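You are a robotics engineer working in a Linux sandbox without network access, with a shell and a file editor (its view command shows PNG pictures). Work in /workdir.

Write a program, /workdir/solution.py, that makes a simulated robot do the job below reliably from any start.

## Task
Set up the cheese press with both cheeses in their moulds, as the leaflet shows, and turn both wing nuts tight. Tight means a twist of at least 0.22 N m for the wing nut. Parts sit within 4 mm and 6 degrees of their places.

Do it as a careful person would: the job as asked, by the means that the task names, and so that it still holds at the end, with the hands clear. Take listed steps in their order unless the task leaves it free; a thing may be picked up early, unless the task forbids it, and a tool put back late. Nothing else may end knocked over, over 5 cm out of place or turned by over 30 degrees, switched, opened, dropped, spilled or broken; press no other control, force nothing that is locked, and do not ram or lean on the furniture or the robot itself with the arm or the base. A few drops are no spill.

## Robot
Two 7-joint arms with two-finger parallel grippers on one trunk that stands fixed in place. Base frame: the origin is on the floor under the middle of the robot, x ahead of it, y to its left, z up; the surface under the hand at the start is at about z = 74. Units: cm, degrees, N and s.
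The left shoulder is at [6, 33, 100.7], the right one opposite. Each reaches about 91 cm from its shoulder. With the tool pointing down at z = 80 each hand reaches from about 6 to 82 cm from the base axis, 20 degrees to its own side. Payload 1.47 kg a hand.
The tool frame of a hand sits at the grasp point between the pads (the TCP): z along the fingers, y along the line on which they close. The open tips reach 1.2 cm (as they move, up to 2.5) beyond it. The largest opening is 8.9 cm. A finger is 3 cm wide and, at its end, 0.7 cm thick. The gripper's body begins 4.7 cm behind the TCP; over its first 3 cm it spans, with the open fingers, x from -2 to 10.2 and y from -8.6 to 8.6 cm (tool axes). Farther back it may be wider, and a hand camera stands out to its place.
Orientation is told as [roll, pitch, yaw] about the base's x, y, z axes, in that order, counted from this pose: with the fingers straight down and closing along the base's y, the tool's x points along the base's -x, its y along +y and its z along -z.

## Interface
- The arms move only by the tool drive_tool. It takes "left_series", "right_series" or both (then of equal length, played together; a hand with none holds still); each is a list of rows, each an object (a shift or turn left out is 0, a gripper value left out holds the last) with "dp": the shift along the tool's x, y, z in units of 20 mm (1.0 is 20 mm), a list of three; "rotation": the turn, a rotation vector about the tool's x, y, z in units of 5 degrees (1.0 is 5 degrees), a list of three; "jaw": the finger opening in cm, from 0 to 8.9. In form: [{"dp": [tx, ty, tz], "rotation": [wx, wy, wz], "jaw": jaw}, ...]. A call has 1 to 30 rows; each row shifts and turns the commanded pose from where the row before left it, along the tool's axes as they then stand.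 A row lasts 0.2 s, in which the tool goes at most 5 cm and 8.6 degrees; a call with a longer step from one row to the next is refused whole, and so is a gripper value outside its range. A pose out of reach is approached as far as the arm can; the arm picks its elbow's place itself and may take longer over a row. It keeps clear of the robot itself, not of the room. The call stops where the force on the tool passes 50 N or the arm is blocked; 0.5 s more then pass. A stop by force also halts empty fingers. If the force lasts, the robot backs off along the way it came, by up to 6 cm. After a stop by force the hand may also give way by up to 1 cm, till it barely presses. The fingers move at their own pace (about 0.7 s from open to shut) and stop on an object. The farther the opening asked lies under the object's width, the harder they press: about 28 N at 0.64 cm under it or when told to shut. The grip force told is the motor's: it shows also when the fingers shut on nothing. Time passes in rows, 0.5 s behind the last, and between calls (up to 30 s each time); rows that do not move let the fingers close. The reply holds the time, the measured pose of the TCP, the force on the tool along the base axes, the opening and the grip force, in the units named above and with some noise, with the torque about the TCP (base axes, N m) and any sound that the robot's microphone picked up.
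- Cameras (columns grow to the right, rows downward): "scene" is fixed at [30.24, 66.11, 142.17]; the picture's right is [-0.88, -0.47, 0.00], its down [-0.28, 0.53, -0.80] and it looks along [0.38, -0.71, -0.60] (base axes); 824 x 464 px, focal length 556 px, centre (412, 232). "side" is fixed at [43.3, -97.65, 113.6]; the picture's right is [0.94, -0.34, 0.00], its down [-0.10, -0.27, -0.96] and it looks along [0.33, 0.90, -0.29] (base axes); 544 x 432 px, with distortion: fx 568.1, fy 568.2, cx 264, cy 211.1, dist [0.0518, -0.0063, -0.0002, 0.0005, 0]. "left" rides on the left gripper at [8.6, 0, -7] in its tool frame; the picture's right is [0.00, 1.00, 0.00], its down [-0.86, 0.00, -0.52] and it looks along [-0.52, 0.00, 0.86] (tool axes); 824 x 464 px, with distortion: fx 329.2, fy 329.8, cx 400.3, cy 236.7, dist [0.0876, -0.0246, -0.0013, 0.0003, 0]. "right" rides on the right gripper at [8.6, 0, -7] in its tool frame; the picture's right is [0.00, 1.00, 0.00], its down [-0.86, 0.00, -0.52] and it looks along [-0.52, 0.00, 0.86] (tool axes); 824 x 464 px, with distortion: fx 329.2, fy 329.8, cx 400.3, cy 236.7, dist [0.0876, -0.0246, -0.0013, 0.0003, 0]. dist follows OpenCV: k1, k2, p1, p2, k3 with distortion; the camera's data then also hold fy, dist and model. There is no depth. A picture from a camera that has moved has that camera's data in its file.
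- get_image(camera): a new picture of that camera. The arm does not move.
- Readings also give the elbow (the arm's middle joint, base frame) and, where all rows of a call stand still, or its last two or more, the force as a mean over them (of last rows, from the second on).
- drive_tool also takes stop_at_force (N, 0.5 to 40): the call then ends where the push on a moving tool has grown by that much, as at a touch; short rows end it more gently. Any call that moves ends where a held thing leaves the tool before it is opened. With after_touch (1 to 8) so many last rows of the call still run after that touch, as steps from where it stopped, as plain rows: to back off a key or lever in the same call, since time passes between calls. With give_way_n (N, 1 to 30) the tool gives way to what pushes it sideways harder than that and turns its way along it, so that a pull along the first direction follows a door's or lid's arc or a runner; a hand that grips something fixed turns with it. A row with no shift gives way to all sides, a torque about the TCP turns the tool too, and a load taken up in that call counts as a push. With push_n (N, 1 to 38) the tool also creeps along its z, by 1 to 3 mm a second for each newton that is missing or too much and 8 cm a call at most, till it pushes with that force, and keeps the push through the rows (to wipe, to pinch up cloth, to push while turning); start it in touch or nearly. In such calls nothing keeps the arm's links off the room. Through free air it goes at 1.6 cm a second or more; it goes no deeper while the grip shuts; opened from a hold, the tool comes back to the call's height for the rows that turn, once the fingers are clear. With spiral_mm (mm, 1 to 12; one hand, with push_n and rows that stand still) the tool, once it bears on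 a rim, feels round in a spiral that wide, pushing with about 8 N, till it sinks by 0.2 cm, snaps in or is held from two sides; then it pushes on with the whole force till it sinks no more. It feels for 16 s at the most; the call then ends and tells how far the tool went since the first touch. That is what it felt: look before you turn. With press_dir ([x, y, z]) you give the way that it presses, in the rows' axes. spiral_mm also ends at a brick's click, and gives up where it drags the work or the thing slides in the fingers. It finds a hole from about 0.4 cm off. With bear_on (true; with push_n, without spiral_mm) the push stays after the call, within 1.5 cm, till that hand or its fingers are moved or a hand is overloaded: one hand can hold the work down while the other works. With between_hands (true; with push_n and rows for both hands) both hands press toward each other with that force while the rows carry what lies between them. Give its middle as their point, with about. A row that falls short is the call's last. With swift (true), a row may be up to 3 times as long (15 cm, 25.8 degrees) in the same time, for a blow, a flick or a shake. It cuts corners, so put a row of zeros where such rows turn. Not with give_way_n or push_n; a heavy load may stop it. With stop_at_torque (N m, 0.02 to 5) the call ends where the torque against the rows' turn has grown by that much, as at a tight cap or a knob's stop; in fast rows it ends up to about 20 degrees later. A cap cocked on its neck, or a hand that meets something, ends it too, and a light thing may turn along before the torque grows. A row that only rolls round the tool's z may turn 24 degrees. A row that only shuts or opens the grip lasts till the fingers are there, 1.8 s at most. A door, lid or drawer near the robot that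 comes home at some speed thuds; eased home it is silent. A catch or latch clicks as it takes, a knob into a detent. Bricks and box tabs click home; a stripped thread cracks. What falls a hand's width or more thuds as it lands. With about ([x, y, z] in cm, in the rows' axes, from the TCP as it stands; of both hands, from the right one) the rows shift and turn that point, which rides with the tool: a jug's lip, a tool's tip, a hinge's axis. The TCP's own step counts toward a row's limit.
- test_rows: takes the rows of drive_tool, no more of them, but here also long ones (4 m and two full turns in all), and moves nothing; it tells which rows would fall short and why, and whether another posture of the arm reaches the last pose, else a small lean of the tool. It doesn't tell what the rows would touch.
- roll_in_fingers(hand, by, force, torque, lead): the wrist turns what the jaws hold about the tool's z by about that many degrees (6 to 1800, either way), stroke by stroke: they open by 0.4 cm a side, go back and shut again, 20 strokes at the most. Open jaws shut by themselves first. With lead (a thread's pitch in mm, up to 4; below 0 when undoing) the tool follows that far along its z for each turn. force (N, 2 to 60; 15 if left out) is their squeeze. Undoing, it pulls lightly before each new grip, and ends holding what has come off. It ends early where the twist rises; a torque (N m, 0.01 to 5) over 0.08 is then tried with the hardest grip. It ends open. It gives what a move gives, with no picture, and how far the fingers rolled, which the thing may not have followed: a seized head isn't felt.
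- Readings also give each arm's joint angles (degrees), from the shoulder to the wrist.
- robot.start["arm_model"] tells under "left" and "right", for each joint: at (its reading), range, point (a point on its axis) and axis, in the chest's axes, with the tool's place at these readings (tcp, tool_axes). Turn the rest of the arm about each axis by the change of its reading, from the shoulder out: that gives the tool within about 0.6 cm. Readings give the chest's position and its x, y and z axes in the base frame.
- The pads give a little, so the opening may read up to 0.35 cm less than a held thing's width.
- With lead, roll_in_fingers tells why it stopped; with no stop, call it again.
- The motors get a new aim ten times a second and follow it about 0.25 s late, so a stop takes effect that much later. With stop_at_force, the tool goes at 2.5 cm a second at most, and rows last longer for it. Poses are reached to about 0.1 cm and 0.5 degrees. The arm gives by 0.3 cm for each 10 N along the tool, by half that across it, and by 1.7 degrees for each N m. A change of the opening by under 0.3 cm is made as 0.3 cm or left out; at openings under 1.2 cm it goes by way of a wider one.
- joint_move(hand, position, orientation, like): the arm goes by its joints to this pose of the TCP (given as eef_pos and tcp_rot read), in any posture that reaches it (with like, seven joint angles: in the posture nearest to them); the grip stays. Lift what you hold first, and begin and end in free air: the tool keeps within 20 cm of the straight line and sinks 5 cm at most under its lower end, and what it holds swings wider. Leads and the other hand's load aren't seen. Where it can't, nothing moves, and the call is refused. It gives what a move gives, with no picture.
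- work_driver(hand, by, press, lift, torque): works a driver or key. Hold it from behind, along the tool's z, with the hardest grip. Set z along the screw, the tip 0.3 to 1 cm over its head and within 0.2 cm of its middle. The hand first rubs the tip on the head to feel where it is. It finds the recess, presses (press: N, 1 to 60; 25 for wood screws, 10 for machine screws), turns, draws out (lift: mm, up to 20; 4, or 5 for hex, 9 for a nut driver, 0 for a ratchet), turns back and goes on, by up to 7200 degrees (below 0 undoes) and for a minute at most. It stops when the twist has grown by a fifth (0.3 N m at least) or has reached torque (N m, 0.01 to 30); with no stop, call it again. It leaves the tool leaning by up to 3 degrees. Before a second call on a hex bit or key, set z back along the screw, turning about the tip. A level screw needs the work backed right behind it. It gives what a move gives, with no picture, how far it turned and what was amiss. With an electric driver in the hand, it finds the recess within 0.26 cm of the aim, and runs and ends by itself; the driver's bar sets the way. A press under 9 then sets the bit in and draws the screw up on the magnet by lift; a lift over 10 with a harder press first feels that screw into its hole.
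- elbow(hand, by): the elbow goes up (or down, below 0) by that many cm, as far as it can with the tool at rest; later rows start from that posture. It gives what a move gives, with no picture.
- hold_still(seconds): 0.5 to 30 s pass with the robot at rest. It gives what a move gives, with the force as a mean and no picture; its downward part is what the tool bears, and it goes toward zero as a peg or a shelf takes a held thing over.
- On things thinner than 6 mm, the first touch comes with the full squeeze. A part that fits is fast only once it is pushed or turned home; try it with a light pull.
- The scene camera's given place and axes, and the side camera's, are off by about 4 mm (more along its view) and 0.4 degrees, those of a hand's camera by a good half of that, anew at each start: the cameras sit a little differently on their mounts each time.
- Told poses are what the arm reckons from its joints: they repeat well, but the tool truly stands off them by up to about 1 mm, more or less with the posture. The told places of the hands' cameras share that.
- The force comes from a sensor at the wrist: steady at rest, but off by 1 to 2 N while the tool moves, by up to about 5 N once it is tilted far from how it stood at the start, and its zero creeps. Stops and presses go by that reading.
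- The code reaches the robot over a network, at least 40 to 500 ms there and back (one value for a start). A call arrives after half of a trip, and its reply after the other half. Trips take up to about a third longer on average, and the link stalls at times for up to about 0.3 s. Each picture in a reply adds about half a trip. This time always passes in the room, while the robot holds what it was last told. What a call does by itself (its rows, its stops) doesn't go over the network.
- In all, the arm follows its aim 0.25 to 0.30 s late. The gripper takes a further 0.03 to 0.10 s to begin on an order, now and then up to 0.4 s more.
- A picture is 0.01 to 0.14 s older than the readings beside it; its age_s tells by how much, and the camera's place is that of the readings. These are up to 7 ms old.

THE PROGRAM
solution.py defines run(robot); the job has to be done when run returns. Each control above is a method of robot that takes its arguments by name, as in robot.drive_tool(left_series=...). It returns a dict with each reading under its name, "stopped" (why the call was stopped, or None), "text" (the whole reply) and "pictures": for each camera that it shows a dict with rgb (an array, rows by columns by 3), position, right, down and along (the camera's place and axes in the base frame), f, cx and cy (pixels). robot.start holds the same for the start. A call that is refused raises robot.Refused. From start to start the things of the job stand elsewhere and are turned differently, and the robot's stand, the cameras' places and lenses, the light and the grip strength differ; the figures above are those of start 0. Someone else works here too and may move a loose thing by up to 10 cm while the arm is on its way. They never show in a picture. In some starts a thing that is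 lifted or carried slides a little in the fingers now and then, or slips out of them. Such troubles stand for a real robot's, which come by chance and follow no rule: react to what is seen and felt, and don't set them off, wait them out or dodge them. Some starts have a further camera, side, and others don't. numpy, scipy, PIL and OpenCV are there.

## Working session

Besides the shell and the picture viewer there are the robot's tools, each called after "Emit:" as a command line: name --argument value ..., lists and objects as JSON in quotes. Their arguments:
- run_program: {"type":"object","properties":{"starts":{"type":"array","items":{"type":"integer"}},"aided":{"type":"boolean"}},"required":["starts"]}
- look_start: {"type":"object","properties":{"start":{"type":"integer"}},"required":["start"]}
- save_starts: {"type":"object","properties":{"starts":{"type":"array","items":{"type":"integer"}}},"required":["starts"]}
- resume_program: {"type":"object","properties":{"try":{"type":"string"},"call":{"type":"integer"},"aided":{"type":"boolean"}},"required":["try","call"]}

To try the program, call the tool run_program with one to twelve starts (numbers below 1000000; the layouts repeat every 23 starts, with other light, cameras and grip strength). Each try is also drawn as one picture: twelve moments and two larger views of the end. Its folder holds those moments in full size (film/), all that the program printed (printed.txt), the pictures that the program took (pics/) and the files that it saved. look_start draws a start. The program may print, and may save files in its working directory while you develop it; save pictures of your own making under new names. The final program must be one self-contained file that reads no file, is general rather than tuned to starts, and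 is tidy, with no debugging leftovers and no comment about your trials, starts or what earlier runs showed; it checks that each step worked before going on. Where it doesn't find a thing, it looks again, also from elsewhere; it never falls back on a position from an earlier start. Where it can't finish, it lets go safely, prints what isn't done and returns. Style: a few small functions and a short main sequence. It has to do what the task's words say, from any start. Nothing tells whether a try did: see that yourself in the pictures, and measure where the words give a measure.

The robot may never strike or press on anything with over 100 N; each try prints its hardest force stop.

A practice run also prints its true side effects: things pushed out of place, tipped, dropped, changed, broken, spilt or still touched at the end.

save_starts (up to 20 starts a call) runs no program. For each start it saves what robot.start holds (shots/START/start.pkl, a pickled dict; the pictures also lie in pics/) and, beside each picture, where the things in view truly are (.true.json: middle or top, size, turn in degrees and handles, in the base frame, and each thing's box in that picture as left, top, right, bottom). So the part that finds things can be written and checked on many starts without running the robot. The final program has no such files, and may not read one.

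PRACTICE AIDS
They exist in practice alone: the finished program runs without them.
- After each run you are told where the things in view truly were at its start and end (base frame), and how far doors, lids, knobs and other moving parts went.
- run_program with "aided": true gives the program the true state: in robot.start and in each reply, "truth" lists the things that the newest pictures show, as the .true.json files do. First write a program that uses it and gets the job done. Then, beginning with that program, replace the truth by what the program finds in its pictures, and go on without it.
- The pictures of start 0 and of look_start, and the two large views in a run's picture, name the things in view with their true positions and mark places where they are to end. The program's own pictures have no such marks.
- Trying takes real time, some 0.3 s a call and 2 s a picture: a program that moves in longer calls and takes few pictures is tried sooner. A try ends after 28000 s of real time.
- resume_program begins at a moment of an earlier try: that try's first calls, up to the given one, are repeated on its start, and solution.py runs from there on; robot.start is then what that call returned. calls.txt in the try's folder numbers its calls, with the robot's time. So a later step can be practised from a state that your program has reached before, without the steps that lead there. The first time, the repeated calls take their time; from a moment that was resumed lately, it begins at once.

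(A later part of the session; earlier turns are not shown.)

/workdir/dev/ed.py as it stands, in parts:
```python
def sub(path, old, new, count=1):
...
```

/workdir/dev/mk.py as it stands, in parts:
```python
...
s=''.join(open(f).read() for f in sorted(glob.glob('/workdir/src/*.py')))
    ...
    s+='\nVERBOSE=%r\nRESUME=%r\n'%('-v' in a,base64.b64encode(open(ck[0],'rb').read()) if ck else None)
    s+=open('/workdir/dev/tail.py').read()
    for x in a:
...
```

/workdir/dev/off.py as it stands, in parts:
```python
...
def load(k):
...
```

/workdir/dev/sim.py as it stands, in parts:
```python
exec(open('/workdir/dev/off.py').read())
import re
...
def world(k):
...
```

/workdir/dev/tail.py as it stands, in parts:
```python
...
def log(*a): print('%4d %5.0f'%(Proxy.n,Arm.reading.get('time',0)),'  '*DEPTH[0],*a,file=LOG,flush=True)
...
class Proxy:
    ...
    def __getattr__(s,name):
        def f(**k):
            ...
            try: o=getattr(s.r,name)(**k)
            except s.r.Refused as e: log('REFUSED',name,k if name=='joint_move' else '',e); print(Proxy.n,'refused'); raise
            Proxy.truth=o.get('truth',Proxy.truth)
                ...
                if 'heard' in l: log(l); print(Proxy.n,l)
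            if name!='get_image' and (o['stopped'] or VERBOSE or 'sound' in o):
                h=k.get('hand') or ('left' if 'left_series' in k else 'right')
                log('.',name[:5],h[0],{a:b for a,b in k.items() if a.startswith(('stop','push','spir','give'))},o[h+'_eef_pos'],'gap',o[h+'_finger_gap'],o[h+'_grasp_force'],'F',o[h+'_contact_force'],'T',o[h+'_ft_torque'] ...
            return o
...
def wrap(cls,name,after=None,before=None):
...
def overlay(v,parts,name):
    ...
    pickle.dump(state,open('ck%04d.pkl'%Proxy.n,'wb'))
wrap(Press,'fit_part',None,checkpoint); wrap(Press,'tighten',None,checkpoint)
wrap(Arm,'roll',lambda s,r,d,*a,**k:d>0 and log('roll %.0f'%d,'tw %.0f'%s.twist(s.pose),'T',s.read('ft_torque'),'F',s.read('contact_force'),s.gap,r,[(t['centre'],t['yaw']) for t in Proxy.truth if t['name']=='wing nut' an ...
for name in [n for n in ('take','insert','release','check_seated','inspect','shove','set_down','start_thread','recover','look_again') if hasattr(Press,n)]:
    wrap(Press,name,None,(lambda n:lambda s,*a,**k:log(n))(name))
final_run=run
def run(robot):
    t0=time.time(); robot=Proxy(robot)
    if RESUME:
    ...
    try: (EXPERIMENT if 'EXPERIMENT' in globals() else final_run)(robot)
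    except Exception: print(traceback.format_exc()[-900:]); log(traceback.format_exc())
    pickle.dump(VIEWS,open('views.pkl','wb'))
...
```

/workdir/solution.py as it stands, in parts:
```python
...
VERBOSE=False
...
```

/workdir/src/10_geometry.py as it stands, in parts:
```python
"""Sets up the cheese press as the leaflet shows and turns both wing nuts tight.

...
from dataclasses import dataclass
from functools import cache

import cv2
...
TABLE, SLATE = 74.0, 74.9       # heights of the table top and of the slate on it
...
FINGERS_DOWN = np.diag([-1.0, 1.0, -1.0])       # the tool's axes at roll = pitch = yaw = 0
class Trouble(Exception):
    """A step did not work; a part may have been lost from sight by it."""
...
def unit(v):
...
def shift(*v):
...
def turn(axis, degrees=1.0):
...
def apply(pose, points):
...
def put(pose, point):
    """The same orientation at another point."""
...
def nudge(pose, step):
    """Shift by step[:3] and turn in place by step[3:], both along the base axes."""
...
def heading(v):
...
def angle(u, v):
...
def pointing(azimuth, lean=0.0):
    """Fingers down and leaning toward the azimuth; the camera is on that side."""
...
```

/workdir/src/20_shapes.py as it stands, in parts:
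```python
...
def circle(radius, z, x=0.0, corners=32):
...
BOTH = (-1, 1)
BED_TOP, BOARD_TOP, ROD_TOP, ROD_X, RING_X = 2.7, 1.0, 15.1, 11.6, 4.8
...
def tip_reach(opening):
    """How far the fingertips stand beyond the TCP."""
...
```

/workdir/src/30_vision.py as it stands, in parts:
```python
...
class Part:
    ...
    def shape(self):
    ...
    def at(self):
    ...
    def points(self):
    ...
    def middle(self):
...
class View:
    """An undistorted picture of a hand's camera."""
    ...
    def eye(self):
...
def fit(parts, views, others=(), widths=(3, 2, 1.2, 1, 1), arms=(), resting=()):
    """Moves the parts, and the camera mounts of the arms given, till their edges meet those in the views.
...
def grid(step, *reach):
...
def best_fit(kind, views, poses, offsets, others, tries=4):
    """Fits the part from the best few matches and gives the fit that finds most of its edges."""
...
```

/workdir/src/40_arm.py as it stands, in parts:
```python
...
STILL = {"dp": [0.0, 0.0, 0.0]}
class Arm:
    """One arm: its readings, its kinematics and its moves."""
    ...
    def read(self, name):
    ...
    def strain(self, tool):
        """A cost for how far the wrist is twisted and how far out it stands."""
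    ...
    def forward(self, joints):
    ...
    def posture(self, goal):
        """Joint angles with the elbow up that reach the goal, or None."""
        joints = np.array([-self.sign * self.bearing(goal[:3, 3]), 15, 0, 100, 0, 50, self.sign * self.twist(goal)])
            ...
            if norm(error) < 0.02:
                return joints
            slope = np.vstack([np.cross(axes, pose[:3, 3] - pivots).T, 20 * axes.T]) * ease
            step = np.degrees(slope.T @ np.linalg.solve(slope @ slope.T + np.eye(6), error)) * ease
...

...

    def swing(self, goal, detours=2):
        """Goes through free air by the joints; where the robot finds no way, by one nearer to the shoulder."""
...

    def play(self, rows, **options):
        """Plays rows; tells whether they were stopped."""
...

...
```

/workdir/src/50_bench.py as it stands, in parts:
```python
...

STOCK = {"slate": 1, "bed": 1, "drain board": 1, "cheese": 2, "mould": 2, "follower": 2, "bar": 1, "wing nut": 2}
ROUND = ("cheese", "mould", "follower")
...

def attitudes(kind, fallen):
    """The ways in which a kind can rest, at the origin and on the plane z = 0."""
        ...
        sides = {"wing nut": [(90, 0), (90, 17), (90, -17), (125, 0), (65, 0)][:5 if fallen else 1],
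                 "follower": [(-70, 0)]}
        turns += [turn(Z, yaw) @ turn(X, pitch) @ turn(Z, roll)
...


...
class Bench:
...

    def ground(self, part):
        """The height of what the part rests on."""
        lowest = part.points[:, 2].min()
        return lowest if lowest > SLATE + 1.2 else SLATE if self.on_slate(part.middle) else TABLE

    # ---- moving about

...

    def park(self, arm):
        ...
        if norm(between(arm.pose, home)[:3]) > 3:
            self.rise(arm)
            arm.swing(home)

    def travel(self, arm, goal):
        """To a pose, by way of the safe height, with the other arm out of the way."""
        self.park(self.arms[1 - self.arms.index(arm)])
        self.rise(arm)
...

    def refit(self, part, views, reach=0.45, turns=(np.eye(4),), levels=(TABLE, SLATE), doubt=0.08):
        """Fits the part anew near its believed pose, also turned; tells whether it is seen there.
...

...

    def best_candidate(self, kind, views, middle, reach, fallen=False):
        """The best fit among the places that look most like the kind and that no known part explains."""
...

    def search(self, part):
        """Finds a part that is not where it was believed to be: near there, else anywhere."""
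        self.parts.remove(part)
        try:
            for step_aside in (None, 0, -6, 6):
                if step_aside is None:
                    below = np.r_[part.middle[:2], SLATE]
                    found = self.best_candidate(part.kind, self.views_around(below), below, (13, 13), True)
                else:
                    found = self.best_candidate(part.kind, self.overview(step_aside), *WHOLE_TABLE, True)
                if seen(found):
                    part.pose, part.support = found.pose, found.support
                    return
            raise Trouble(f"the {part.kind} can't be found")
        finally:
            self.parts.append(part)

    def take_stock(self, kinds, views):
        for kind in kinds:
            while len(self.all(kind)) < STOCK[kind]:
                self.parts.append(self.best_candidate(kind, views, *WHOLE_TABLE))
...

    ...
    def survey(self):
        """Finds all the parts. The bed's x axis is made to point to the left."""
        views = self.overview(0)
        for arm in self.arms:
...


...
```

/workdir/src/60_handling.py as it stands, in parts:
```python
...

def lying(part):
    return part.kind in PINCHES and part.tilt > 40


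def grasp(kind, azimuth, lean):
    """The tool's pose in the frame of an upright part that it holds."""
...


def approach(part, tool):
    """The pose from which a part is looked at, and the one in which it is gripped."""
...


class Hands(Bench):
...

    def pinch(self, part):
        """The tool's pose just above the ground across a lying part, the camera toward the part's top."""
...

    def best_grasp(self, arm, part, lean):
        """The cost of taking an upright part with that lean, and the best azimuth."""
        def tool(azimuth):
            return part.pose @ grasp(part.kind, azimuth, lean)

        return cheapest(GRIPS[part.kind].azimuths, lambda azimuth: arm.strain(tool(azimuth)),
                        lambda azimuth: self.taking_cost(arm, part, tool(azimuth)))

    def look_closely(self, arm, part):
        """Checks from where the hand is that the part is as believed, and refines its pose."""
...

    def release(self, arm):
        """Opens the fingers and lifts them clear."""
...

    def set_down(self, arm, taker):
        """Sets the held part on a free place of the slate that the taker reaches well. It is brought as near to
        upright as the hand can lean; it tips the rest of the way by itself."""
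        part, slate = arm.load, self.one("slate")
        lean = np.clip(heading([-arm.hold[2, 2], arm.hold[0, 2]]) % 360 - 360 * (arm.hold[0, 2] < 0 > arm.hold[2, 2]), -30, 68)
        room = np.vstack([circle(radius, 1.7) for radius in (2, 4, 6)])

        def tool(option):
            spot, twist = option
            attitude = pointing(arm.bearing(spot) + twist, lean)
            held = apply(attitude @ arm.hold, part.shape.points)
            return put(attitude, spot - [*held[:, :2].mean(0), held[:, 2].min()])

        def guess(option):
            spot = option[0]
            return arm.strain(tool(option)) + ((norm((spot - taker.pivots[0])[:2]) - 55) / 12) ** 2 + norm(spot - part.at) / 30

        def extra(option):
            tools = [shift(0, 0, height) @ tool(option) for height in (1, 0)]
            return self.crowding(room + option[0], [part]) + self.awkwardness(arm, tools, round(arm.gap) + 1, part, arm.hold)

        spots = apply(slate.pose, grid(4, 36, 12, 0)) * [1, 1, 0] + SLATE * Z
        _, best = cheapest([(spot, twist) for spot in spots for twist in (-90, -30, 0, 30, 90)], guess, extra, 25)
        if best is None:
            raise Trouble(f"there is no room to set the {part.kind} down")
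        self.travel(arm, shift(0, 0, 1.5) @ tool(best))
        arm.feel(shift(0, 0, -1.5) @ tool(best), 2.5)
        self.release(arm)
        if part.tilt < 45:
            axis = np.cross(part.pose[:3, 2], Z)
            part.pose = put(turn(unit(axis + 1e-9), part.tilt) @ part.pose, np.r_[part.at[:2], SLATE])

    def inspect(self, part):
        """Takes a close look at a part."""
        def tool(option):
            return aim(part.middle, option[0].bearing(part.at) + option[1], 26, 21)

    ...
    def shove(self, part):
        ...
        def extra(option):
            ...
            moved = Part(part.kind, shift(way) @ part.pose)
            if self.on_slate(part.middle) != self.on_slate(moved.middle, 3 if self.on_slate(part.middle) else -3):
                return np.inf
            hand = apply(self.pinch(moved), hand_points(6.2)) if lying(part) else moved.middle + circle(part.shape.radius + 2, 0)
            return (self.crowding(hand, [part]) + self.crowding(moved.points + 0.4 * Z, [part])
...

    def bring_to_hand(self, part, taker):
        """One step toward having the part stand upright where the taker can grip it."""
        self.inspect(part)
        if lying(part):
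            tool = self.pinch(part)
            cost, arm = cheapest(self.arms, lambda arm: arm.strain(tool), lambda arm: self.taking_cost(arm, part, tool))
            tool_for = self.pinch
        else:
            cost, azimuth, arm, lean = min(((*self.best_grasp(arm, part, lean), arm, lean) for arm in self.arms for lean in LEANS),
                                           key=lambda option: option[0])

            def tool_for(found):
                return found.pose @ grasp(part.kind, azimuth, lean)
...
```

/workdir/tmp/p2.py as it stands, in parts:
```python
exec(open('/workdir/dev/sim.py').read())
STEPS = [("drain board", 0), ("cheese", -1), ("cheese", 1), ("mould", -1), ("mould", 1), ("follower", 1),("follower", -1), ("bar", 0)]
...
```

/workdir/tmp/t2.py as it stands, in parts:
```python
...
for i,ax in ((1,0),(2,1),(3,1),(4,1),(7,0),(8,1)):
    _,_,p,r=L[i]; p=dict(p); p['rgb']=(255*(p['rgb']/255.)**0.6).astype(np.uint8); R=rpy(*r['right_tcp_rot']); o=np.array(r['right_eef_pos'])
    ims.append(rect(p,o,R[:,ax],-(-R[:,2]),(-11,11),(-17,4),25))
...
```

View /workdir/tmp/a.png

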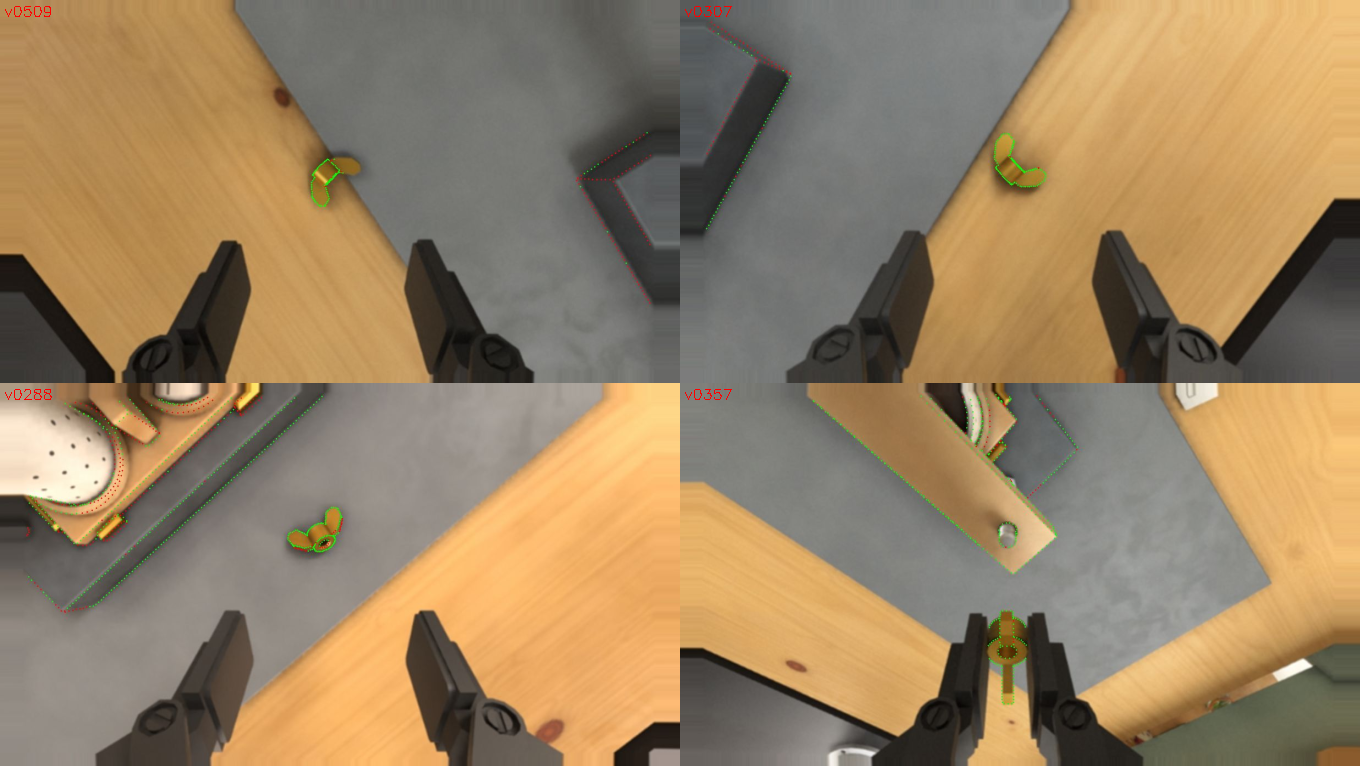

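```bash
cd /workdir && python3 - <<'E'
import sys,re; sys.path.insert(0,'dev')
from ed import sub
def between(path,a,b,new):
    p='/workdir/'+path; s=open(p).read(); i=s.index(a); j=s.index(b,i) if b else len(s)
    open(p,'w').write(s[:i]+new+s[j:])
# ---- arm
sub('src/40_arm.py','''        """Joint angles with the elbow up that reach the goal, or None."""''','''        """Joint angles that reach the goal with the elbow up and the wrist bent, or None."""''')
sub('src/40_arm.py','''                return joints
''','''                return joints if joints[5] > 15 else None
''')
between('src/40_arm.py','    def swing(','    def play(','''    def swing(self, goal, joints=None, splits=3):
        """Goes through free air by the joints; where the robot finds no way, in two halves."""
        joints = self.posture(goal) if joints is None else joints
        angles = Rotation.from_matrix(goal[:3, :3] @ FINGERS_DOWN).as_euler("xyz", degrees=True)
        try:
            if self.call("joint_move", hand=self.side, position=goal[:3, 3].tolist(),
                         orientation=angles.tolist(), like=joints.tolist()):
                raise Trouble(Arm.reading["stopped"])
        except self.robot.Refused:
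            if not splits:
                raise
            half = (self.read("joint angles") + joints) / 2
            self.swing(put(self.forward(half)[0], (self.pose + goal)[:3, 3] / 2 + Z), half, splits - 1)
            self.swing(goal, joints, splits - 1)

''')
# ---- bench
sub('src/50_bench.py','"follower": [(-70, 0)]}','"follower": [(110, 0)]}')
between('src/50_bench.py','    def ground(','    # ---- moving about','''    def ground(self, part):
        """The height of what the part rests on."""
        lowest = part.points[:, 2].min()
        return lowest if lowest > SLATE + 1.6 else SLATE if self.on_slate(part.middle) else TABLE

''')
sub('src/50_bench.py','''        self.rise(arm)
        arm.swing(arm.hover(goal))
''','''        self.rise(arm)
        above = arm.hover(goal)
        if above is None:
            raise Trouble("a place is out of reach")
        arm.swing(above)
''')
between('src/50_bench.py','    def refit(','    def best_candidate(','''    def refit(self, part, views, reach=0.45, moves=(np.eye(4),), levels=(TABLE, SLATE), doubt=0.08):
        """Fits the part anew near its believed pose, also moved about its middle; tells whether it is seen there.
        It keeps its tilt and height, or stands on one of the levels, unless the views clearly show otherwise."""
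        others, believed = self.besides(part), part.pose
        poses = [shift(part.middle) @ move @ shift(-part.middle) @ believed for move in moves]
        stayed = Part(part.kind, believed)
        fit([stayed], views, others)
        matched = best_fit(part.kind, views, poses, grid(reach / 3.01, reach, reach, reach * 0.7), others)
        free = max(stayed, matched, key=lambda found: found.support)
        level = min(levels, key=lambda z: abs(z - part.at[2]))
        if abs(level - part.at[2]) < 0.35 and np.radians(part.tilt) * part.shape.radius < 0.4:
            believed = shift(*part.at[:2], level) @ turn(Z, heading(believed[:3, 0]))
        slid = np.r_[(free.middle - part.middle)[:2], 0, 0, 0, between(believed, free.pose)[5]]
        choices = [(free.support - doubt, free)]
        for resting in (Part(part.kind, believed), Part(part.kind, nudge(believed, slid))):
            fit([resting], views, others, resting=[resting])
            rise = resting.at[2] - believed[2, 3]
            resting.pose = shift(0, 0, -rise) @ resting.pose
            choices.append((resting.support * (abs(rise) < 0.35), resting))
        best = max(choices, key=lambda choice: choice[0])[1]
        part.pose, part.support = best.pose, best.support
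        return seen(part)

    def examine(self, part, view):
        """Fits a small part anew in whatever way it may be lying; tells whether it is seen.
        One picture tells little of its distance, so it is slid along the line of sight onto the ground."""
        height = max(self.ground(part), TABLE + 0.45)
        poses = [shift(*part.middle[:2], height) @ pose for pose in attitudes(part.kind, True)]
        found = best_fit(part.kind, [view], poses, grid(0.3, 1.6, 1.6, 0.65), self.besides(part), 8)
        if not seen(found):
            return False
        ground = height if height > SLATE else SLATE if self.on_slate(found.middle) else TABLE
        found.pose = found.pose @ turn(Z, 180 * (found.pose[:3, 0] @ part.pose[:3, 0] < 0))
        for _ in range(2):
            ray = found.middle - view.eye
            part.pose = found.pose = shift(ray / ray[2] * (ground - found.points[:, 2].min())) @ found.pose
            fit([found], [view], self.besides(part))
        return self.refit(part, [view], 0.3, doubt=1 if lying(part) else 0.08)

''')
sub('src/50_bench.py','''def attitudes(kind''','''def lying(part):
    return part.kind in (*ROUND, "wing nut") and part.tilt > 40


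def attitudes(kind''')
between('src/50_bench.py','    def search(','    def take_stock(','''    def search(self, part):
        """Finds a part that may not be where it was believed to be: near there, else anywhere."""
        below = np.r_[part.middle[:2], SLATE]
        views = self.views_around(below)
        stayed = Part(part.kind, part.pose)
        self.parts.remove(part)
        try:
            self.refit(stayed, views)
            found = self.best_candidate(part.kind, views, below, (13, 13), True)
            found = stayed if stayed.support > found.support - 0.05 else found
            for step_aside in (0, -6, 6):
                if not seen(found):
                    found = self.best_candidate(part.kind, self.overview(step_aside), *WHOLE_TABLE, True)
        finally:
            self.parts.append(part)
        if not seen(found):
            raise Trouble(f"the {part.kind} can't be found", part)
        part.pose, part.support = found.pose, found.support

''')
sub('src/50_bench.py','''        """Finds all the parts. The bed's x axis is made to point to the left."""
        views = self.overview(0)''','''        """Finds all the parts."""
        self.parts, views = [], self.overview(0)''')
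# ---- handling
between('src/60_handling.py','def lying(part):','def grasp(','''def width_of(part):
    return PINCHES[part.kind][0] if lying(part) else GRIPS[part.kind].width


def settled(pose):
    """The pose that a part comes to when it is let go on the slate: upright, unless it is tilted far."""
    tilt = angle(pose[:3, 2], Z)
    upright = turn(unit(np.cross(pose[:3, 2], Z) + 1e-9), tilt) @ pose
    return pose if tilt > 50 else put(upright, np.r_[pose[:2, 3], SLATE])


''')
between('src/60_handling.py','    def pinch(','    def best_grasp(','''    def pinch(self, part, around=0):
        """The tool's pose just above the ground across a lying part; the camera is toward the part's top
        unless the hand is turned around."""
        width, along = PINCHES[part.kind]
        top = unit(part.pose[:3, 2] * [1, 1, 0])
        height = self.ground(part) + tip_reach(width) + 0.2
        return shift(*(part.at + along * top)[:2], height) @ pointing(heading(top) + around)

    def taking_cost(self, arm, part, tool):
        return self.awkwardness(arm, approach(part, tool), width_of(part) + 1.6, part)

''')
between('src/60_handling.py','    def look_closely(','    def release(','''    def easiest_take(self, part, arms):
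        """The cost of just picking the part up, and the best arm with a function that gives its pose for that."""
        if lying(part):
            ways = [(around / 45, partial(self.pinch, around=around)) for around in (0, 180)]
        else:
            ways = [(abs(lean - GRIPS[part.kind].lean) / 12, partial(grasping, azimuth=azimuth, lean=lean))
                    for lean in LEANS for azimuth in GRIPS[part.kind].azimuths]
        costs = {(arm, way): cost + arm.strain(way(part)) for arm in arms for cost, way in ways}
        return cheapest(costs, costs.get, lambda option: self.taking_cost(option[0], part, option[1](part)), 3)

    def look_closely(self, arm, part):
        """Finds the part from where the hand is; tells whether it is turned about as it was believed to be."""
        believed, view = part.pose, View(arm)
        if part.kind == "wing nut" or lying(part):
            found = self.examine(part, view)
        else:
            found = self.refit(part, [view], 0.9, levels=[TABLE, SLATE, SLATE + PLACES[part.kind][0]])
        if not found:
            part.pose = believed
            raise Trouble(f"the {part.kind} is not where it was", part)
        return max(angle(believed[:3, axis], part.pose[:3, axis]) for axis in (0, 2)) < 25

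    def take(self, arm, part, tool_for):
        """Looks at the part from close by, grips it in the pose that tool_for gives, and lifts it."""
        width = width_of(part)
        self.rise(arm)
        arm.jaws(width + 1.6)
        self.travel(arm, approach(part, tool_for(part))[0])
        if not self.look_closely(arm, part) or self.taking_cost(arm, part, tool_for(part)) == np.inf:
            raise Trouble(f"the {part.kind} lies otherwise than it seemed")
        above, tool = approach(part, tool_for(part))
        arm.line(above)
        arm.glide(tool)
        if lying(part):         # the tips come forward as they shut, and should then all but graze the ground
            arm.feel(shift(0, 0, -0.9) @ tool, 2.5)
            arm.line(shift(0, 0, tip_reach(width) - tip_reach(width + 1.6) + 0.08) @ arm.pose)
        arm.jaws(0)
        if abs(arm.gap - width) > 0.4:
            arm.jaws(width + 1.6)
            arm.line(above, 1)
            raise Trouble(f"the fingers did not close on the {part.kind} as they should", part)
        arm.load, arm.hold = part, inv(shift(0, 0, arm.pose[2, 3] - tool[2, 3]) @ tool) @ part.pose
        arm.line(above, 1)

''')
sub('src/60_handling.py','''def approach(part, tool):''','''def grasping(part, azimuth, lean):
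    return part.pose @ grasp(part.kind, azimuth, lean)


def approach(part, tool):''')
sub('src/60_handling.py','''        def tool(azimuth):
            return part.pose @ grasp(part.kind, azimuth, lean)

        return cheapest(GRIPS[part.kind].azimuths, lambda azimuth: arm.strain(tool(azimuth)),
                        lambda azimuth: self.taking_cost(arm, part, tool(azimuth)))''','''        return cheapest(GRIPS[part.kind].azimuths, lambda azimuth: arm.strain(grasping(part, azimuth, lean)),
                        lambda azimuth: self.taking_cost(arm, part, grasping(part, azimuth, lean)))''')
between('src/60_handling.py','    def set_down(','    def inspect(','''    def set_down(self, arm, taker):
        """Sets the held part on a free place of the slate where it is easily taken again. If the hand can lean far
        enough, the part tips upright when let go; else it is laid on its side."""
        part, room = arm.load, np.vstack([circle(radius, 1.7) for radius in (2, 4, 6)])
        upright = heading([-arm.hold[2, 2], arm.hold[0, 2]])
        stands = -60 < upright < 113 or part.kind not in PINCHES
        lean = np.clip(upright if stands else upright - 88 * np.sign(upright), -30, 68)

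        def tool(option):
            spot, twist = option
            attitude = pointing(arm.bearing(spot) + twist, lean)
            held = apply(attitude @ arm.hold, part.shape.points)
            return put(attitude, spot - [*held[:, :2].mean(0), held[:, 2].min()])

        def guess(option):
            far = norm((option[0] - taker.pivots[0])[:2])
            return arm.strain(tool(option)) + ((far - 55) / 12) ** 2 + norm((option[0] - arm.pose[:3, 3])[:2]) / 30

        def extra(option):
            tools = [shift(0, 0, height) @ tool(option) for height in (1, 0)]
            cost = self.crowding(room + option[0], [part])
            cost += cost < np.inf and self.awkwardness(arm, tools, round(arm.gap) + 1, part, arm.hold)
            part.pose = settled(tools[1] @ arm.hold)
            return cost + (cost < np.inf and self.easiest_take(part, [taker] if stands else self.arms)[0])

        spots = apply(self.one("slate").pose, grid(4, 36, 12, 0)) * [1, 1, 0] + SLATE * Z
        _, best = cheapest(product(spots, (-90, -60, -30, 0, 30, 60, 90)), guess, extra, 25)
        if best is None:
            raise Trouble(f"there is no room to set the {part.kind} down")
        goal = tool(best)
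        self.travel(arm, shift(0, 0, 2) @ goal)
        arm.feel(shift(0, 0, -1.5) @ goal, 2.5)
        self.release(arm)
        part.pose = settled(part.pose)

''')
sub('src/60_handling.py','''            if self.on_slate(part.middle) != self.on_slate(moved.middle, 3 if self.on_slate(part.middle) else -3):
                return np.inf
''','''            stays_on = self.on_slate(moved.middle, 3)
            stays_beside = self.on_slate(moved.middle, -9) and not self.on_slate(moved.middle, -3)
            if not (stays_on if self.on_slate(part.middle) else stays_beside):
                return np.inf
''')
between('src/60_handling.py','    def bring_to_hand(',None,'''    def bring_to_hand(self, part, taker):
        """One step toward having the part stand upright where the taker can grip it."""
        self.inspect(part)
        _, best = self.easiest_take(part, self.arms)
        if best is None:
            self.shove(part)
        else:
            self.take(best[0], part, best[1])
            self.set_down(best[0], taker)


''')
sub('src/10_geometry.py','from functools import cache\n','from functools import cache, partial\nfrom itertools import product\n')
E
cat > src/70_press.py <<'E'
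# ---------------------------------------------------------------- the press

RING = BED_TOP + BOARD_TOP
# For each kind's place: its height over the slate, how deep the part goes into it, and how far it is from the middle
PLACES = {"drain board": (BED_TOP, 0.5, 0), "cheese": (RING, 0.6, RING_X), "mould": (RING, 3.6, RING_X),
          "follower": (RING + 3.6, 2.0, RING_X), "bar": (RING + 8.4, ROD_TOP - RING - 8.4, 0),
          "wing nut": (ROD_TOP - 0.65, 0.65, ROD_X)}
GUIDES = {"drain board": ["bed"], "cheese": ["drain board"], "mould": ["drain board", "cheese"], "follower": ["mould"],
          "bar": ["bed"], "wing nut": ["bar", "bed"]}        # the parts that show where a place is
BAR_TOP = SLATE + PLACES["bar"][0] + 1.6
PITCH = 0.125           # of the rods' thread
TIGHT = 0.32            # the twist given to a nut, well over the 0.22 N m asked for
FORK, PLAY = 2.2, 28    # the opening that takes a nut loosely, and the angle that its wings then have either way


def place_path(kind, tool):
    """The poses in which a held part is compared with its place, is about to enter it and is in it."""
    depth, aside = PLACES[kind][1], tool[:3, 1] * np.sign(-tool[0, 1]) if kind == "bar" else np.cross(tool[:3, 1], Z)
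    return [shift(3.7 * unit(aside) + (depth + 2) * Z) @ tool, shift(0, 0, depth + 0.6) @ tool, tool]


class Press(Hands):
    """The press as it is put together. A place is a kind and an end: 1 left, -1 right, 0 the middle."""

    def __init__(self, robot):
        super().__init__(robot)
        self.seated = {}

    def loose(self, kind):
        return [part for part in self.all(kind) if part not in self.seated.values()]

    def guides(self, kind, end):
        return [self.seated[name, end] if name in ROUND else self.one(name) for name in GUIDES[kind]]

    def seat(self, kind, end):
        """Where a part is to go."""
        height, _, out = PLACES[kind]
        middles = [guide.at + guide.pose[:3, 0] * np.sign(guide.pose[1, 0]) * end * out * (guide.kind not in ROUND)
                   for guide in self.guides(kind, end)]
        return shift(*np.mean(middles, 0)[:2], SLATE + height) @ turn(Z, heading(self.one("bed").pose[:3, 0]))

    def refit_built_in(self, part, view):
        """Refits a part of the press, which stands level at its known height; gives its support."""
        believed = part.pose
        if not self.refit(part, [view], levels=[SLATE + PLACES.get(part.kind, [0])[0]], doubt=1):
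            part.pose = believed
        return part.support

    # ---- planning

    def best_entry(self, arm, part, goal, lean):
        """The cost of putting the part at the goal with that lean, and the best azimuth."""
        kind = part.kind
        azimuths = ANY_SIDE if kind == "wing nut" else GRIPS[kind].azimuths
        start = turn(Z, -30) if kind == "wing nut" else np.eye(4)      # a nut is turned on from there

        def awkwardness(azimuth):
            hold = inv(grasp(kind, azimuth, lean))
            return self.awkwardness(arm, place_path(kind, goal @ inv(hold)), GRIPS[kind].width + 0.8, part, hold)

        return cheapest(azimuths, lambda azimuth: arm.strain(goal @ start @ grasp(kind, azimuth, lean)), awkwardness)

    def plan(self, parts, goal, arms):
        """Which arm takes which of the parts to the goal, with what lean and from which azimuths; or None."""
        def guess(option):
            arm, part, lean = option
            return ((lean - GRIPS[part.kind].lean) / 12) ** 2 + norm(part.at - arm.pivots[0]) / 10

        def ends(option):
            arm, part, lean = option
            taking, azimuths[option, 0] = self.best_grasp(arm, part, lean)
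            putting, azimuths[option, 1] = self.best_entry(arm, part, goal, lean) if taking < np.inf else (0, None)
            return taking + putting

        azimuths = {}
        _, best = cheapest(product(arms, [part for part in parts if not lying(part)], LEANS), guess, ends)
        return best and (*best, azimuths[best, 0], azimuths[best, 1])

    # ---- putting parts in

    def compare(self, arm, end):
        """Finds in one picture how the held part sits in the fingers, and where its place is."""
        part, view = arm.load, View(arm)
        slides = [shift(0, 0, -sag) @ turn(arm.pose[:3, 1], degrees) for sag in (0, 1.2) for degrees in range(-20, 21, 4)]
        if not self.refit(part, [view], 0.9, slides, [part.at[2]]):
            raise Trouble(f"the {part.kind} is not seen in the fingers")
        arm.hold = inv(arm.pose) @ part.pose
        guides = self.guides(part.kind, end)
        for guide in guides:
            self.refit_built_in(guide, view)
        if not seen(guides[0]):
            raise Trouble("the press is not seen where it was", self.one("bed"))

    def lower(self, arm, home):
        """Lowers the held part till it bears, feeling round for the way in if need be; tells whether it is home."""
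        slack = min(0.5, PLACES[arm.load.kind][1] * 0.6)
        if arm.feel(shift(0, 0, -0.5) @ home) > 0.5 + slack:
            arm.play([STILL] * 3, push_n=8, spiral_mm=4, press_dir=(-arm.pose[2, :3]).tolist())
        return arm.pose[2, 3] < home[2, 3] + slack

    def insert(self, arm, end, azimuth):
        """Brings the held part to its place and into it."""
        kind = arm.load.kind

        def path():
            turned = turn(Z, azimuth - heading(np.cross(Z, inv(arm.hold)[:3, 1])))
            goal = self.seat(kind, end) @ (turned if end else turn(Z, 180 * (turned[0, 0] < 0)))
            return place_path(kind, goal @ inv(arm.hold))

        self.travel(arm, path()[0])
        for _ in range(2):
            self.compare(arm, end)
            look, entry, home = path()
            arm.line(shift(0, 0, look[2, 3] - entry[2, 3]) @ entry, 1)
            arm.glide(entry)
            if self.lower(arm, home):
                return
            arm.line(shift(0, 0, look[2, 3] - arm.pose[2, 3]) @ arm.pose, 1)
            arm.line(look, 1)
        raise Trouble(f"the {kind} does not go into its place", self.one("bed"))

    def check_seated(self, arm, part, end):
        """Looks whether a part that was let go sits in its place."""
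        view = View(arm)
        part.pose = shift(*part.at[:2], self.seat(part.kind, end)[2, 3]) @ turn(Z, heading(part.pose[:3, 0]))
        support = self.refit_built_in(part, view)
        self.refit_built_in(self.guides(part.kind, end)[0], view)
        if support < 0.35 or norm(part.at - self.seat(part.kind, end)[:3, 3]) > 0.33:
            raise Trouble(f"the {part.kind} does not sit in its place", part)

    def start_thread(self, arm):
        """Presses the held nut on its rod, gives it the first part of a turn and tries it with a light pull."""
        nut = arm.load
        arm.play([STILL] * 4, push_n=5)
        arm.line(shift(nut.at) @ turn(Z, -60) @ shift(-nut.at) @ arm.pose, stop_at_torque=0.15)
        started = arm.pose
        if arm.feel(shift(0, 0, 1) @ started, 6) < 0.4:
            raise Trouble("the wing nut has not taken the thread")
        arm.line(started, 0.3)

    def fit_part(self, kind, end):
        """Takes a part of the kind and puts it in its place at that end."""
        goal, own = self.seat(kind, end), self.arms[end < 0]
        arms, parts = self.arms, self.loose(kind)
        if kind == "wing nut":
            arms, parts = [own], [max(parts, key=lambda nut: nut.at[1] * end)]
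        for _ in range(6):
            plan = self.plan(parts, goal, arms)
            if plan:
                break
            self.bring_to_hand(parts[0], own)
        else:
            raise Trouble(f"there is no way to take the {kind} to its place")
        arm, part, lean, taking, putting = plan
        self.take(arm, part, partial(grasping, azimuth=taking, lean=lean))
        self.insert(arm, end, putting)
        if kind == "wing nut":
            self.start_thread(arm)
        self.release(arm)
        if kind != "wing nut":
            self.check_seated(arm, part, end)
        self.seated[kind, end] = part

    # ---- turning the nuts

    def straddle(self, arm, nut):
        """Brings the open fingers down on both sides of a nut's wings."""
        def tool():
            bearing, wings = arm.bearing(nut.at), np.r_[nut.at[:2], BAR_TOP + 1.7]
            twist = (heading(nut.pose[:3, 0]) - bearing + 60) % 180 - 60
            for lean in range(0, 16, 3):
                pose = put(pointing(bearing, lean), wings) @ turn(Z, -twist) @ shift(0, 0, -1.5)
                if arm.posture(shift(0, 0, 3) @ pose) is not None:
                    return pose
            raise Trouble("the wing nut is out of reach")

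        self.rise(arm)
        arm.jaws(5.8)
        self.travel(arm, shift(0, 0, 3) @ tool())
        believed, turns = nut.pose, [turn(Z, degrees) for degrees in range(-40, 41, 8)]
        if not self.refit(nut, [View(arm)], 0.6, turns, [nut.at[2]], doubt=1):
            nut.pose = believed
            raise Trouble("the wing nut is not seen on its rod", self.one("bed"))
        arm.line(shift(0, 0, 3) @ tool())
        arm.glide(tool())

    def stroke(self, arm, nut):
        """Turns a nut on by up to half a turn, with the fingers as a loose fork; tells whether it has come tight."""
        zero, start = arm.read("ft_torque")[2], arm.twist(arm.pose)
        arm.jaws(FORK)
        if arm.roll(start + 115, 22 if nut.at[2] > BAR_TOP + 0.2 else 4, stop_at_torque=0.12):
            while arm.read("ft_torque")[2] - zero < TIGHT and arm.twist(arm.pose) > -150:
                arm.roll(1, 2)
        tight = arm.read("ft_torque")[2] - zero >= TIGHT
        turned = (heading(nut.pose[:3, 0]) - heading(arm.pose[:3, 0]) - PLAY + 15) % 180 - 15
        turned += 180 * (start - arm.twist(arm.pose) - turned > 120)
        nut.pose = put(turn(Z, -turned) @ nut.pose, nut.at - PITCH * turned / 360 * Z)
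        arm.jaws(5.8)
        return tight

    def turn_down(self, end, height):
        """Turns a nut till it is down at the height or tight; tells whether it is tight, and how far it went."""
        arm, nut = self.arms[end < 0], self.seated["wing nut", end]
        self.straddle(arm, nut)
        start, tight = nut.at[2], self.stroke(arm, nut)
        while not tight and nut.at[2] > height:
            arm.roll(-180 - PLAY, 23)
            tight = self.stroke(arm, nut)
        arm.line(shift(0, 0, 3) @ arm.pose, 1)
        if tight and nut.at[2] > BAR_TOP + 0.35:
            raise Trouble("the wing nut binds above the bar")
        return tight, start - nut.at[2]

    def tighten(self):
        """Runs one nut down to the bar, so that the bar stays level, then tightens both in turn till neither gives."""
        self.turn_down(1, BAR_TOP + 0.1)
        for count, end in enumerate((-1, 1) * 4):
            tight, way = self.turn_down(end, BAR_TOP - 0.55)
            if not tight:
                raise Trouble("a wing nut turns on without coming tight")
            if count > 1 and way < PITCH / 12:
                return
        raise Trouble("the wing nuts do not stay tight")

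    # ---- when a step has failed

    def recover(self, trouble):
        """Gets back to empty hands and known places."""
        for arm in self.arms:
            if arm.load:
                self.set_down(arm, arm)
        part, bed = getattr(trouble, "lost", None), self.one("bed")
        if part is bed:
            before = bed.pose
            self.search(bed)
            bed.pose = bed.pose @ turn(Z, 180 * (bed.pose[:3, 0] @ before[:3, 0] < 0))
            for built_in in self.seated.values():
                built_in.pose = bed.pose @ inv(before) @ built_in.pose
        elif part:
            for end in BOTH:        # what was lost over its place has most likely dropped into it
                if (part.kind, end) not in self.seated and norm((part.at - self.seat(part.kind, end)[:3, 3])[:2]) < 0.6:
                    part.pose = put(part.pose, np.r_[part.at[:2], SLATE + PLACES[part.kind][0]])
            self.search(part)


E
cat > src/90_run.py <<'E'
# ---------------------------------------------------------------- the job

ORDER = [("drain board", 0), ("cheese", -1), ("cheese", 1), ("mould", -1), ("mould", 1), ("follower", 1),
         ("follower", -1), ("bar", 0), ("wing nut", -1), ("wing nut", 1)]


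def persist(robot, press, step, attempts=8):
    """Does a step, putting things right after each failure; gives the last trouble if it can't be done."""
    trouble = None
    for _ in range(attempts):
        try:
            if trouble and "leaflet" in [part.kind for part in press.parts]:
                press.recover(trouble)
            return step()
        except (Trouble, robot.Refused) as failure:
            failure.lost = getattr(failure, "lost", None)
            trouble = failure
    return trouble


def clear_hands(press):
    for arm in press.arms:
        if arm.load:
            press.set_down(arm, arm)
        press.park(arm)


def run(robot):
    press = Press(robot)
    steps = [("finding the parts", press.survey)]
    steps += [(f"the {['', 'left ', 'right '][end]}{kind}", partial(press.fit_part, kind, end)) for kind, end in ORDER]
    steps += [("tightening the wing nuts", press.tighten)]
    for index, (_, step) in enumerate(steps):
        trouble = persist(robot, press, step)
        if trouble:
            print(f"Stopped because {trouble}. Not done: {', '.join(name for name, _ in steps[index:])}.")
            break
    if persist(robot, press, partial(clear_hands, press), 3):
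        print("Not done: moving the hands clear.")
E
python3 - <<'E'
import sys; sys.path.insert(0,'/workdir/dev')
from ed import sub
sub('dev/tail.py',"wrap(Press,'fit_part',None,checkpoint); wrap(Press,'tighten',None,checkpoint)","""wrap(Press,'fit_part',None,checkpoint); wrap(Press,'tighten',None,checkpoint)
_fit=Press.fit_part
Press.fit_part=lambda s,k,e:None if (k,e) in s.seated else _fit(s,k,e)
def tn(): return [(t['centre'][2],t['yaw']) for t in Proxy.truth if t['name']=='wing nut' and t['centre'][2]>85]+[(t['centre'],t['tilt']) for t in Proxy.truth if t['name']=='press bar']
wrap(Press,'stroke',lambda s,r,arm,nut:log('stroke',arm.side[0],'z %.2f yaw %.0f'%(nut.at[2]+1.2,heading(nut.pose[:3,0])),r,tn()))
wrap(Press,'turn_down',lambda s,r,*a:log('turned',r),lambda s,*a:log('turn_down',*a))
wrap(Bench,'examine',lambda s,r,part,v:r or (log('examine failed'),overlay(v,s.parts,'v%04d.jpg'%v.n)))""")
sub('dev/tail.py',"""d>0 and log('roll %.0f'%d,'tw %.0f'%s.twist(s.pose),'T',s.read('ft_torque'),'F',s.read('contact_force'),s.gap,r,[(t['centre'],t['yaw']) for t in Proxy.truth if t['name']=='wing nut' and t['centre'][2]>85]))""","""(r or 0<d<5) and log('roll %.0f'%d,'tw %.0f'%s.twist(s.pose),'T',s.read('ft_torque'),'F',s.read('contact_force'),s.gap,r))""")
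sub('dev/tail.py',"(o['stopped'] or VERBOSE or 'sound' in o)","(o['stopped'] or VERBOSE or 'spiral_mm' in k)")
sub('dev/tail.py',"o.get('sound',''))","o['text'][:200].split('\\n')[0] if 'spiral_mm' in k else '')")
sub('dev/tail.py',"print(Proxy.n,'refused'); raise","raise")
sub('dev/tail.py',"print(traceback.format_exc()[-900:])","print(traceback.format_exc()[-500:])")
E
python3 dev/mk.py; cat > tmp/p3.py <<'E'
exec(open('/workdir/dev/sim.py').read())
STEPS = [("drain board", 0), ("cheese", -1), ("cheese", 1), ("mould", -1), ("mould", 1), ("follower", 1),("follower", -1), ("bar", 0),("wing nut",-1),("wing nut",1)]
# a make-believe robot: poses are simply reached
def go(arm,pose):
    Arm.reading=dict(Arm.reading); Arm.reading[arm.side+'_eef_pos']=pose[:3,3]; Arm.reading[arm.side+'_tcp_rot']=Rotation.from_matrix(pose[:3,:3]@FINGERS_DOWN).as_euler('xyz',degrees=True)
    if arm.load: arm.load.pose=arm.pose@arm.hold
def line(arm,goal,*a,**k): go(arm,goal); return False
Arm.line=line; Arm.swing=line
def jaws(arm,o): Arm.reading=dict(Arm.reading); Arm.reading[arm.side+'_finger_gap']=o
Arm.jaws=jaws
row=[]
def take(s,arm,part,tf):
    t=tf(part); go(arm,t); jaws(arm,width_of(part)); arm.load,arm.hold=part,inv(t)@part.pose; row.append('%s:%s'%(arm.side[0],'pinch%.0f'%heading([-arm.hold[2,2],arm.hold[0,2]]) if lying(part) else '%d/%d'%(angle(t[:3,2],-Z)+.5,arm.twist(t))))
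Hands.take=take; Hands.look_closely=lambda *a:True
Arm.feel=lambda arm,goal,f=3:go(arm,shift(0,0,1.5)@goal)
def insert(s,arm,end,az): arm.load.pose=s.seat(arm.load.kind,end); arm.load=None; row.append('|')
Press.insert=insert; Press.start_thread=Press.check_seated=lambda *a:None
_r=Hands.release; Hands.release=lambda s,arm:arm.load and (row.append('@%d,%d,tw%d'%(*arm.load.at[:2],arm.twist(arm.pose))),_r(s,arm))
_s=Hands.shove; Hands.shove=lambda s,p:(row.append('shove'),_s(s,p))
for k in map(int,sys.argv[1:]):
    p=world(k); row.clear(); t=time.time()
    if k==0:
        Bench.view_over=lambda s,arm,pt,az,lean=30,distance=40:[arm.hover(aim(pt,az,lean,distance)) is not None]
        print([p.overview(a) for a in (0,-6,6)],[p.views_around(np.array([x,y,75.])) for x,y in ((40,0),(40,30),(60,0),(80,30),(33,-20))])
    try:
        for kind,end in STEPS: p.fit_part(kind,end)
    except Trouble as e: row.append('FAIL '+str(e))
    print(k,'%.0fs'%(time.time()-t),' '.join(row).replace(' | ','|'),flush=True)
E
(OMP_NUM_THREADS=1 python3 tmp/p3.py $(seq 0 2 22) > tmp/o1.txt 2>&1 &  OMP_NUM_THREADS=1 python3 tmp/p3.py $(seq 1 2 22) > tmp/o2.txt 2>&1; wait); cat tmp/o1.txt tmp/o2.txt
```

```text
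[[True, True, True, True, True, True, True, True], [True, True, True, True, True, True, True, True], [True, True, True, True, True, True, True, True]] [[True, True, True], [True, True, True], [True, True, True], [True, True, True], [True, True, True]]
0 29s r:25/48|l:38/35|r:38/38|l:25/5|l:25/2|r:20/19|r:25/27|r:25/-10|r:pinch90 @53,-21,tw-61 r:0/29|shove l:pinch90 @53,6,tw60 l:5/-29 |
2 33s l:25/55|l:38/-30|l:25/-49 @64,24,tw30 r:38/-23|l:25/-21|l:25/-1|r:20/21|r:25/13|r:30/27|r:pinch90 @56,-24,tw60 r:0/-29|r:pinch-90 @52,9,tw61 l:pinch88 @52,8,tw60 l:5/-29 |
4 26s r:25/72|l:38/-35|l:0/3|l:25/-20|l:25/4|r:20/27|r:20/7|r:20/-28|shove r:pinch90 @55,-38,tw60 r:0/-29|r:pinch90 @50,13,tw30 l:0/9 |
6 27s r:25/43|l:38/37|l:0/2|l:25/-9|l:25/-21|r:20/-11|r:25/0|r:20/-13|l:pinch90 @53,-14,tw-30 r:5/-6|l:pinch90 @53,13,tw60 l:0/-29 |
8 24s l:25/-57|l:38/-36|l:0/-2|l:25/-28|l:25/-21|r:20/-28|r:20/-1|r:38/-29|r:pinch90 @55,-20,tw60 r:0/-29|l:pinch90 @56,39,tw60 l:0/-29 |
10 21s l:12/18|l:38/28|l:0/-4|l:25/26|l:25/-12|r:20/-28|r:25/15|r:20/18|l:pinch90 @51,-23,tw-30 r:0/-2|shove r:pinch90 @47,0,tw30 l:0/17 |
12 31s l:25/-51|l:38/32|l:25/-7 @64,23,tw-30 l:0/0|l:25/-29|l:25/-42|r:20/30|r:25/-16|r:12/1|shove l:pinch90 @48,-8,tw-30 r:0/-14|shove l:pinch90 @48,7,tw60 l:0/-29 |
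14 24s r:25/49|l:38/32|r:38/15|l:25/-30|l:25/-4|r:20/-37|r:25/22|r:30/-66|r:pinch90 @48,-8,tw-61 r:0/29|r:pinch90 @52,3,tw30 l:5/10 |
16 33s l:25/60|l:38/31|l:25/-5 @61,19,tw-60 r:38/-27|l:25/28|l:25/-6|r:20/18|r:25/-3|r:25/15|shove r:pinch90 @53,-12,tw-60 r:5/29|l:pinch90 @53,19,tw60 l:5/-29 |
18 24s r:25/78|l:38/37|l:0/50|l:25/21|l:25/-61|r:20/30|r:25/22|r:12/-4|r:pinch90 @52,-14,tw-60 r:0/29|l:pinch-90 @56,42,tw61 l:pinch88 @56,41,tw60 l:0/-29 |
20 26s l:12/27|l:38/-29|l:0/0|l:25/-14|l:25/-2|r:20/21|r:25/7|r:12/7 @48,6,tw29 l:30/-74|l:pinch90 @52,-13,tw30 r:0/52|l:pinch-90 @48,-2,tw-61 r:pinch88 @48,2,tw30 l:0/15 |
22 24s r:25/60|l:38/32|r:38/-41|l:25/30|l:25/29|r:20/-36|r:20/7|r:30/-61|shove r:pinch90 @48,-4,tw-60 r:0/29|l:pinch90 @48,7,tw60 l:0/-29 |
1 25s l:25/63|l:38/-37|l:0/-2|l:25/30|l:25/16|r:20/-29|r:25/-14|r:20/-23|shove l:pinch131 @47,-7,tw29 r:pinch88 @48,-7,tw-60 r:0/29|l:pinch90 @56,36,tw60 l:0/-29 |
3 27s r:25/79|l:38/29|r:38/-82|l:25/-8|l:25/7|r:20/-35|r:20/1|r:20/-18|r:pinch90 @57,-34,tw60 r:0/-29|r:pinch90 @51,13,tw30 l:0/8 |
5 28s l:25/-63|l:38/32|r:38/-47|l:25/-27|l:25/-1|r:20/2|r:25/19|r:30/-75|r:pinch90 @57,-23,tw-60 r:5/29|l:pinch90 @57,36,tw60 l:5/-29 |
7 25s r:25/87|l:38/37|l:0/-76|l:25/-19|l:25/-4|r:20/-29|r:25/18|r:12/4|shove r:pinch90 @48,-3,tw-60 r:0/29|l:pinch90 @56,24,tw-60 l:0/29 |
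9 25s r:25/-48|l:38/-31|r:38/-40|l:25/-45|l:25/7|r:20/27|r:20/-2|r:12/3|r:pinch90 @56,-33,tw60 r:0/-29|shove r:pinch90 @51,14,tw30 l:0/8 |
11 23s r:12/-4|l:38/37|r:38/-28|l:25/0|l:25/1|r:20/27|r:20/7|r:20/-10|r:pinch90 @56,-28,tw60 r:0/-29|r:pinch90 @48,15,tw-30 l:0/-48 |
13 33s l:20/29|l:38/-34|l:25/-5 @61,36,tw-60 l:0/0|l:25/-19|l:25/-5|r:20/-3|r:25/3|r:25/-12|r:pinch90 @57,-23,tw-60 r:5/29|shove r:pinch90 @53,12,tw30 l:5/7 |
15 30s r:12/-15|l:38/-42|r:38/-38|l:25/2|l:25/-1|r:20/11|r:25/22|r:20/4|shove r:pinch90 @53,-17,tw-60 r:0/29|shove l:pinch83 @53,10,tw60 l:5/-29 |
17 25s r:25/-37|l:38/-34|l:0/3|l:25/-20|l:20/2|r:20/29|r:20/1|r:30/32|shove l:pinch90 @51,-10,tw-30 r:5/-10|shove l:pinch90 @56,20,tw-60 l:0/29 |
19 28s l:20/28|l:38/36|l:0/32|l:25/14|l:20/26|r:20/-3|r:25/-1|r:12/-4 @52,1,tw58 l:30/-48|shove l:pinch90 @52,-6,tw-30 r:5/-10|l:pinch90 @56,37,tw60 l:0/-29 |
21 22s r:25/60|l:38/29|r:38/-28|l:25/12|l:25/22|r:20/36|r:20/-2|r:20/-14|r:pinch90 @56,-28,tw60 r:0/-29|r:pinch90 @48,7,tw30 l:0/14 |
```

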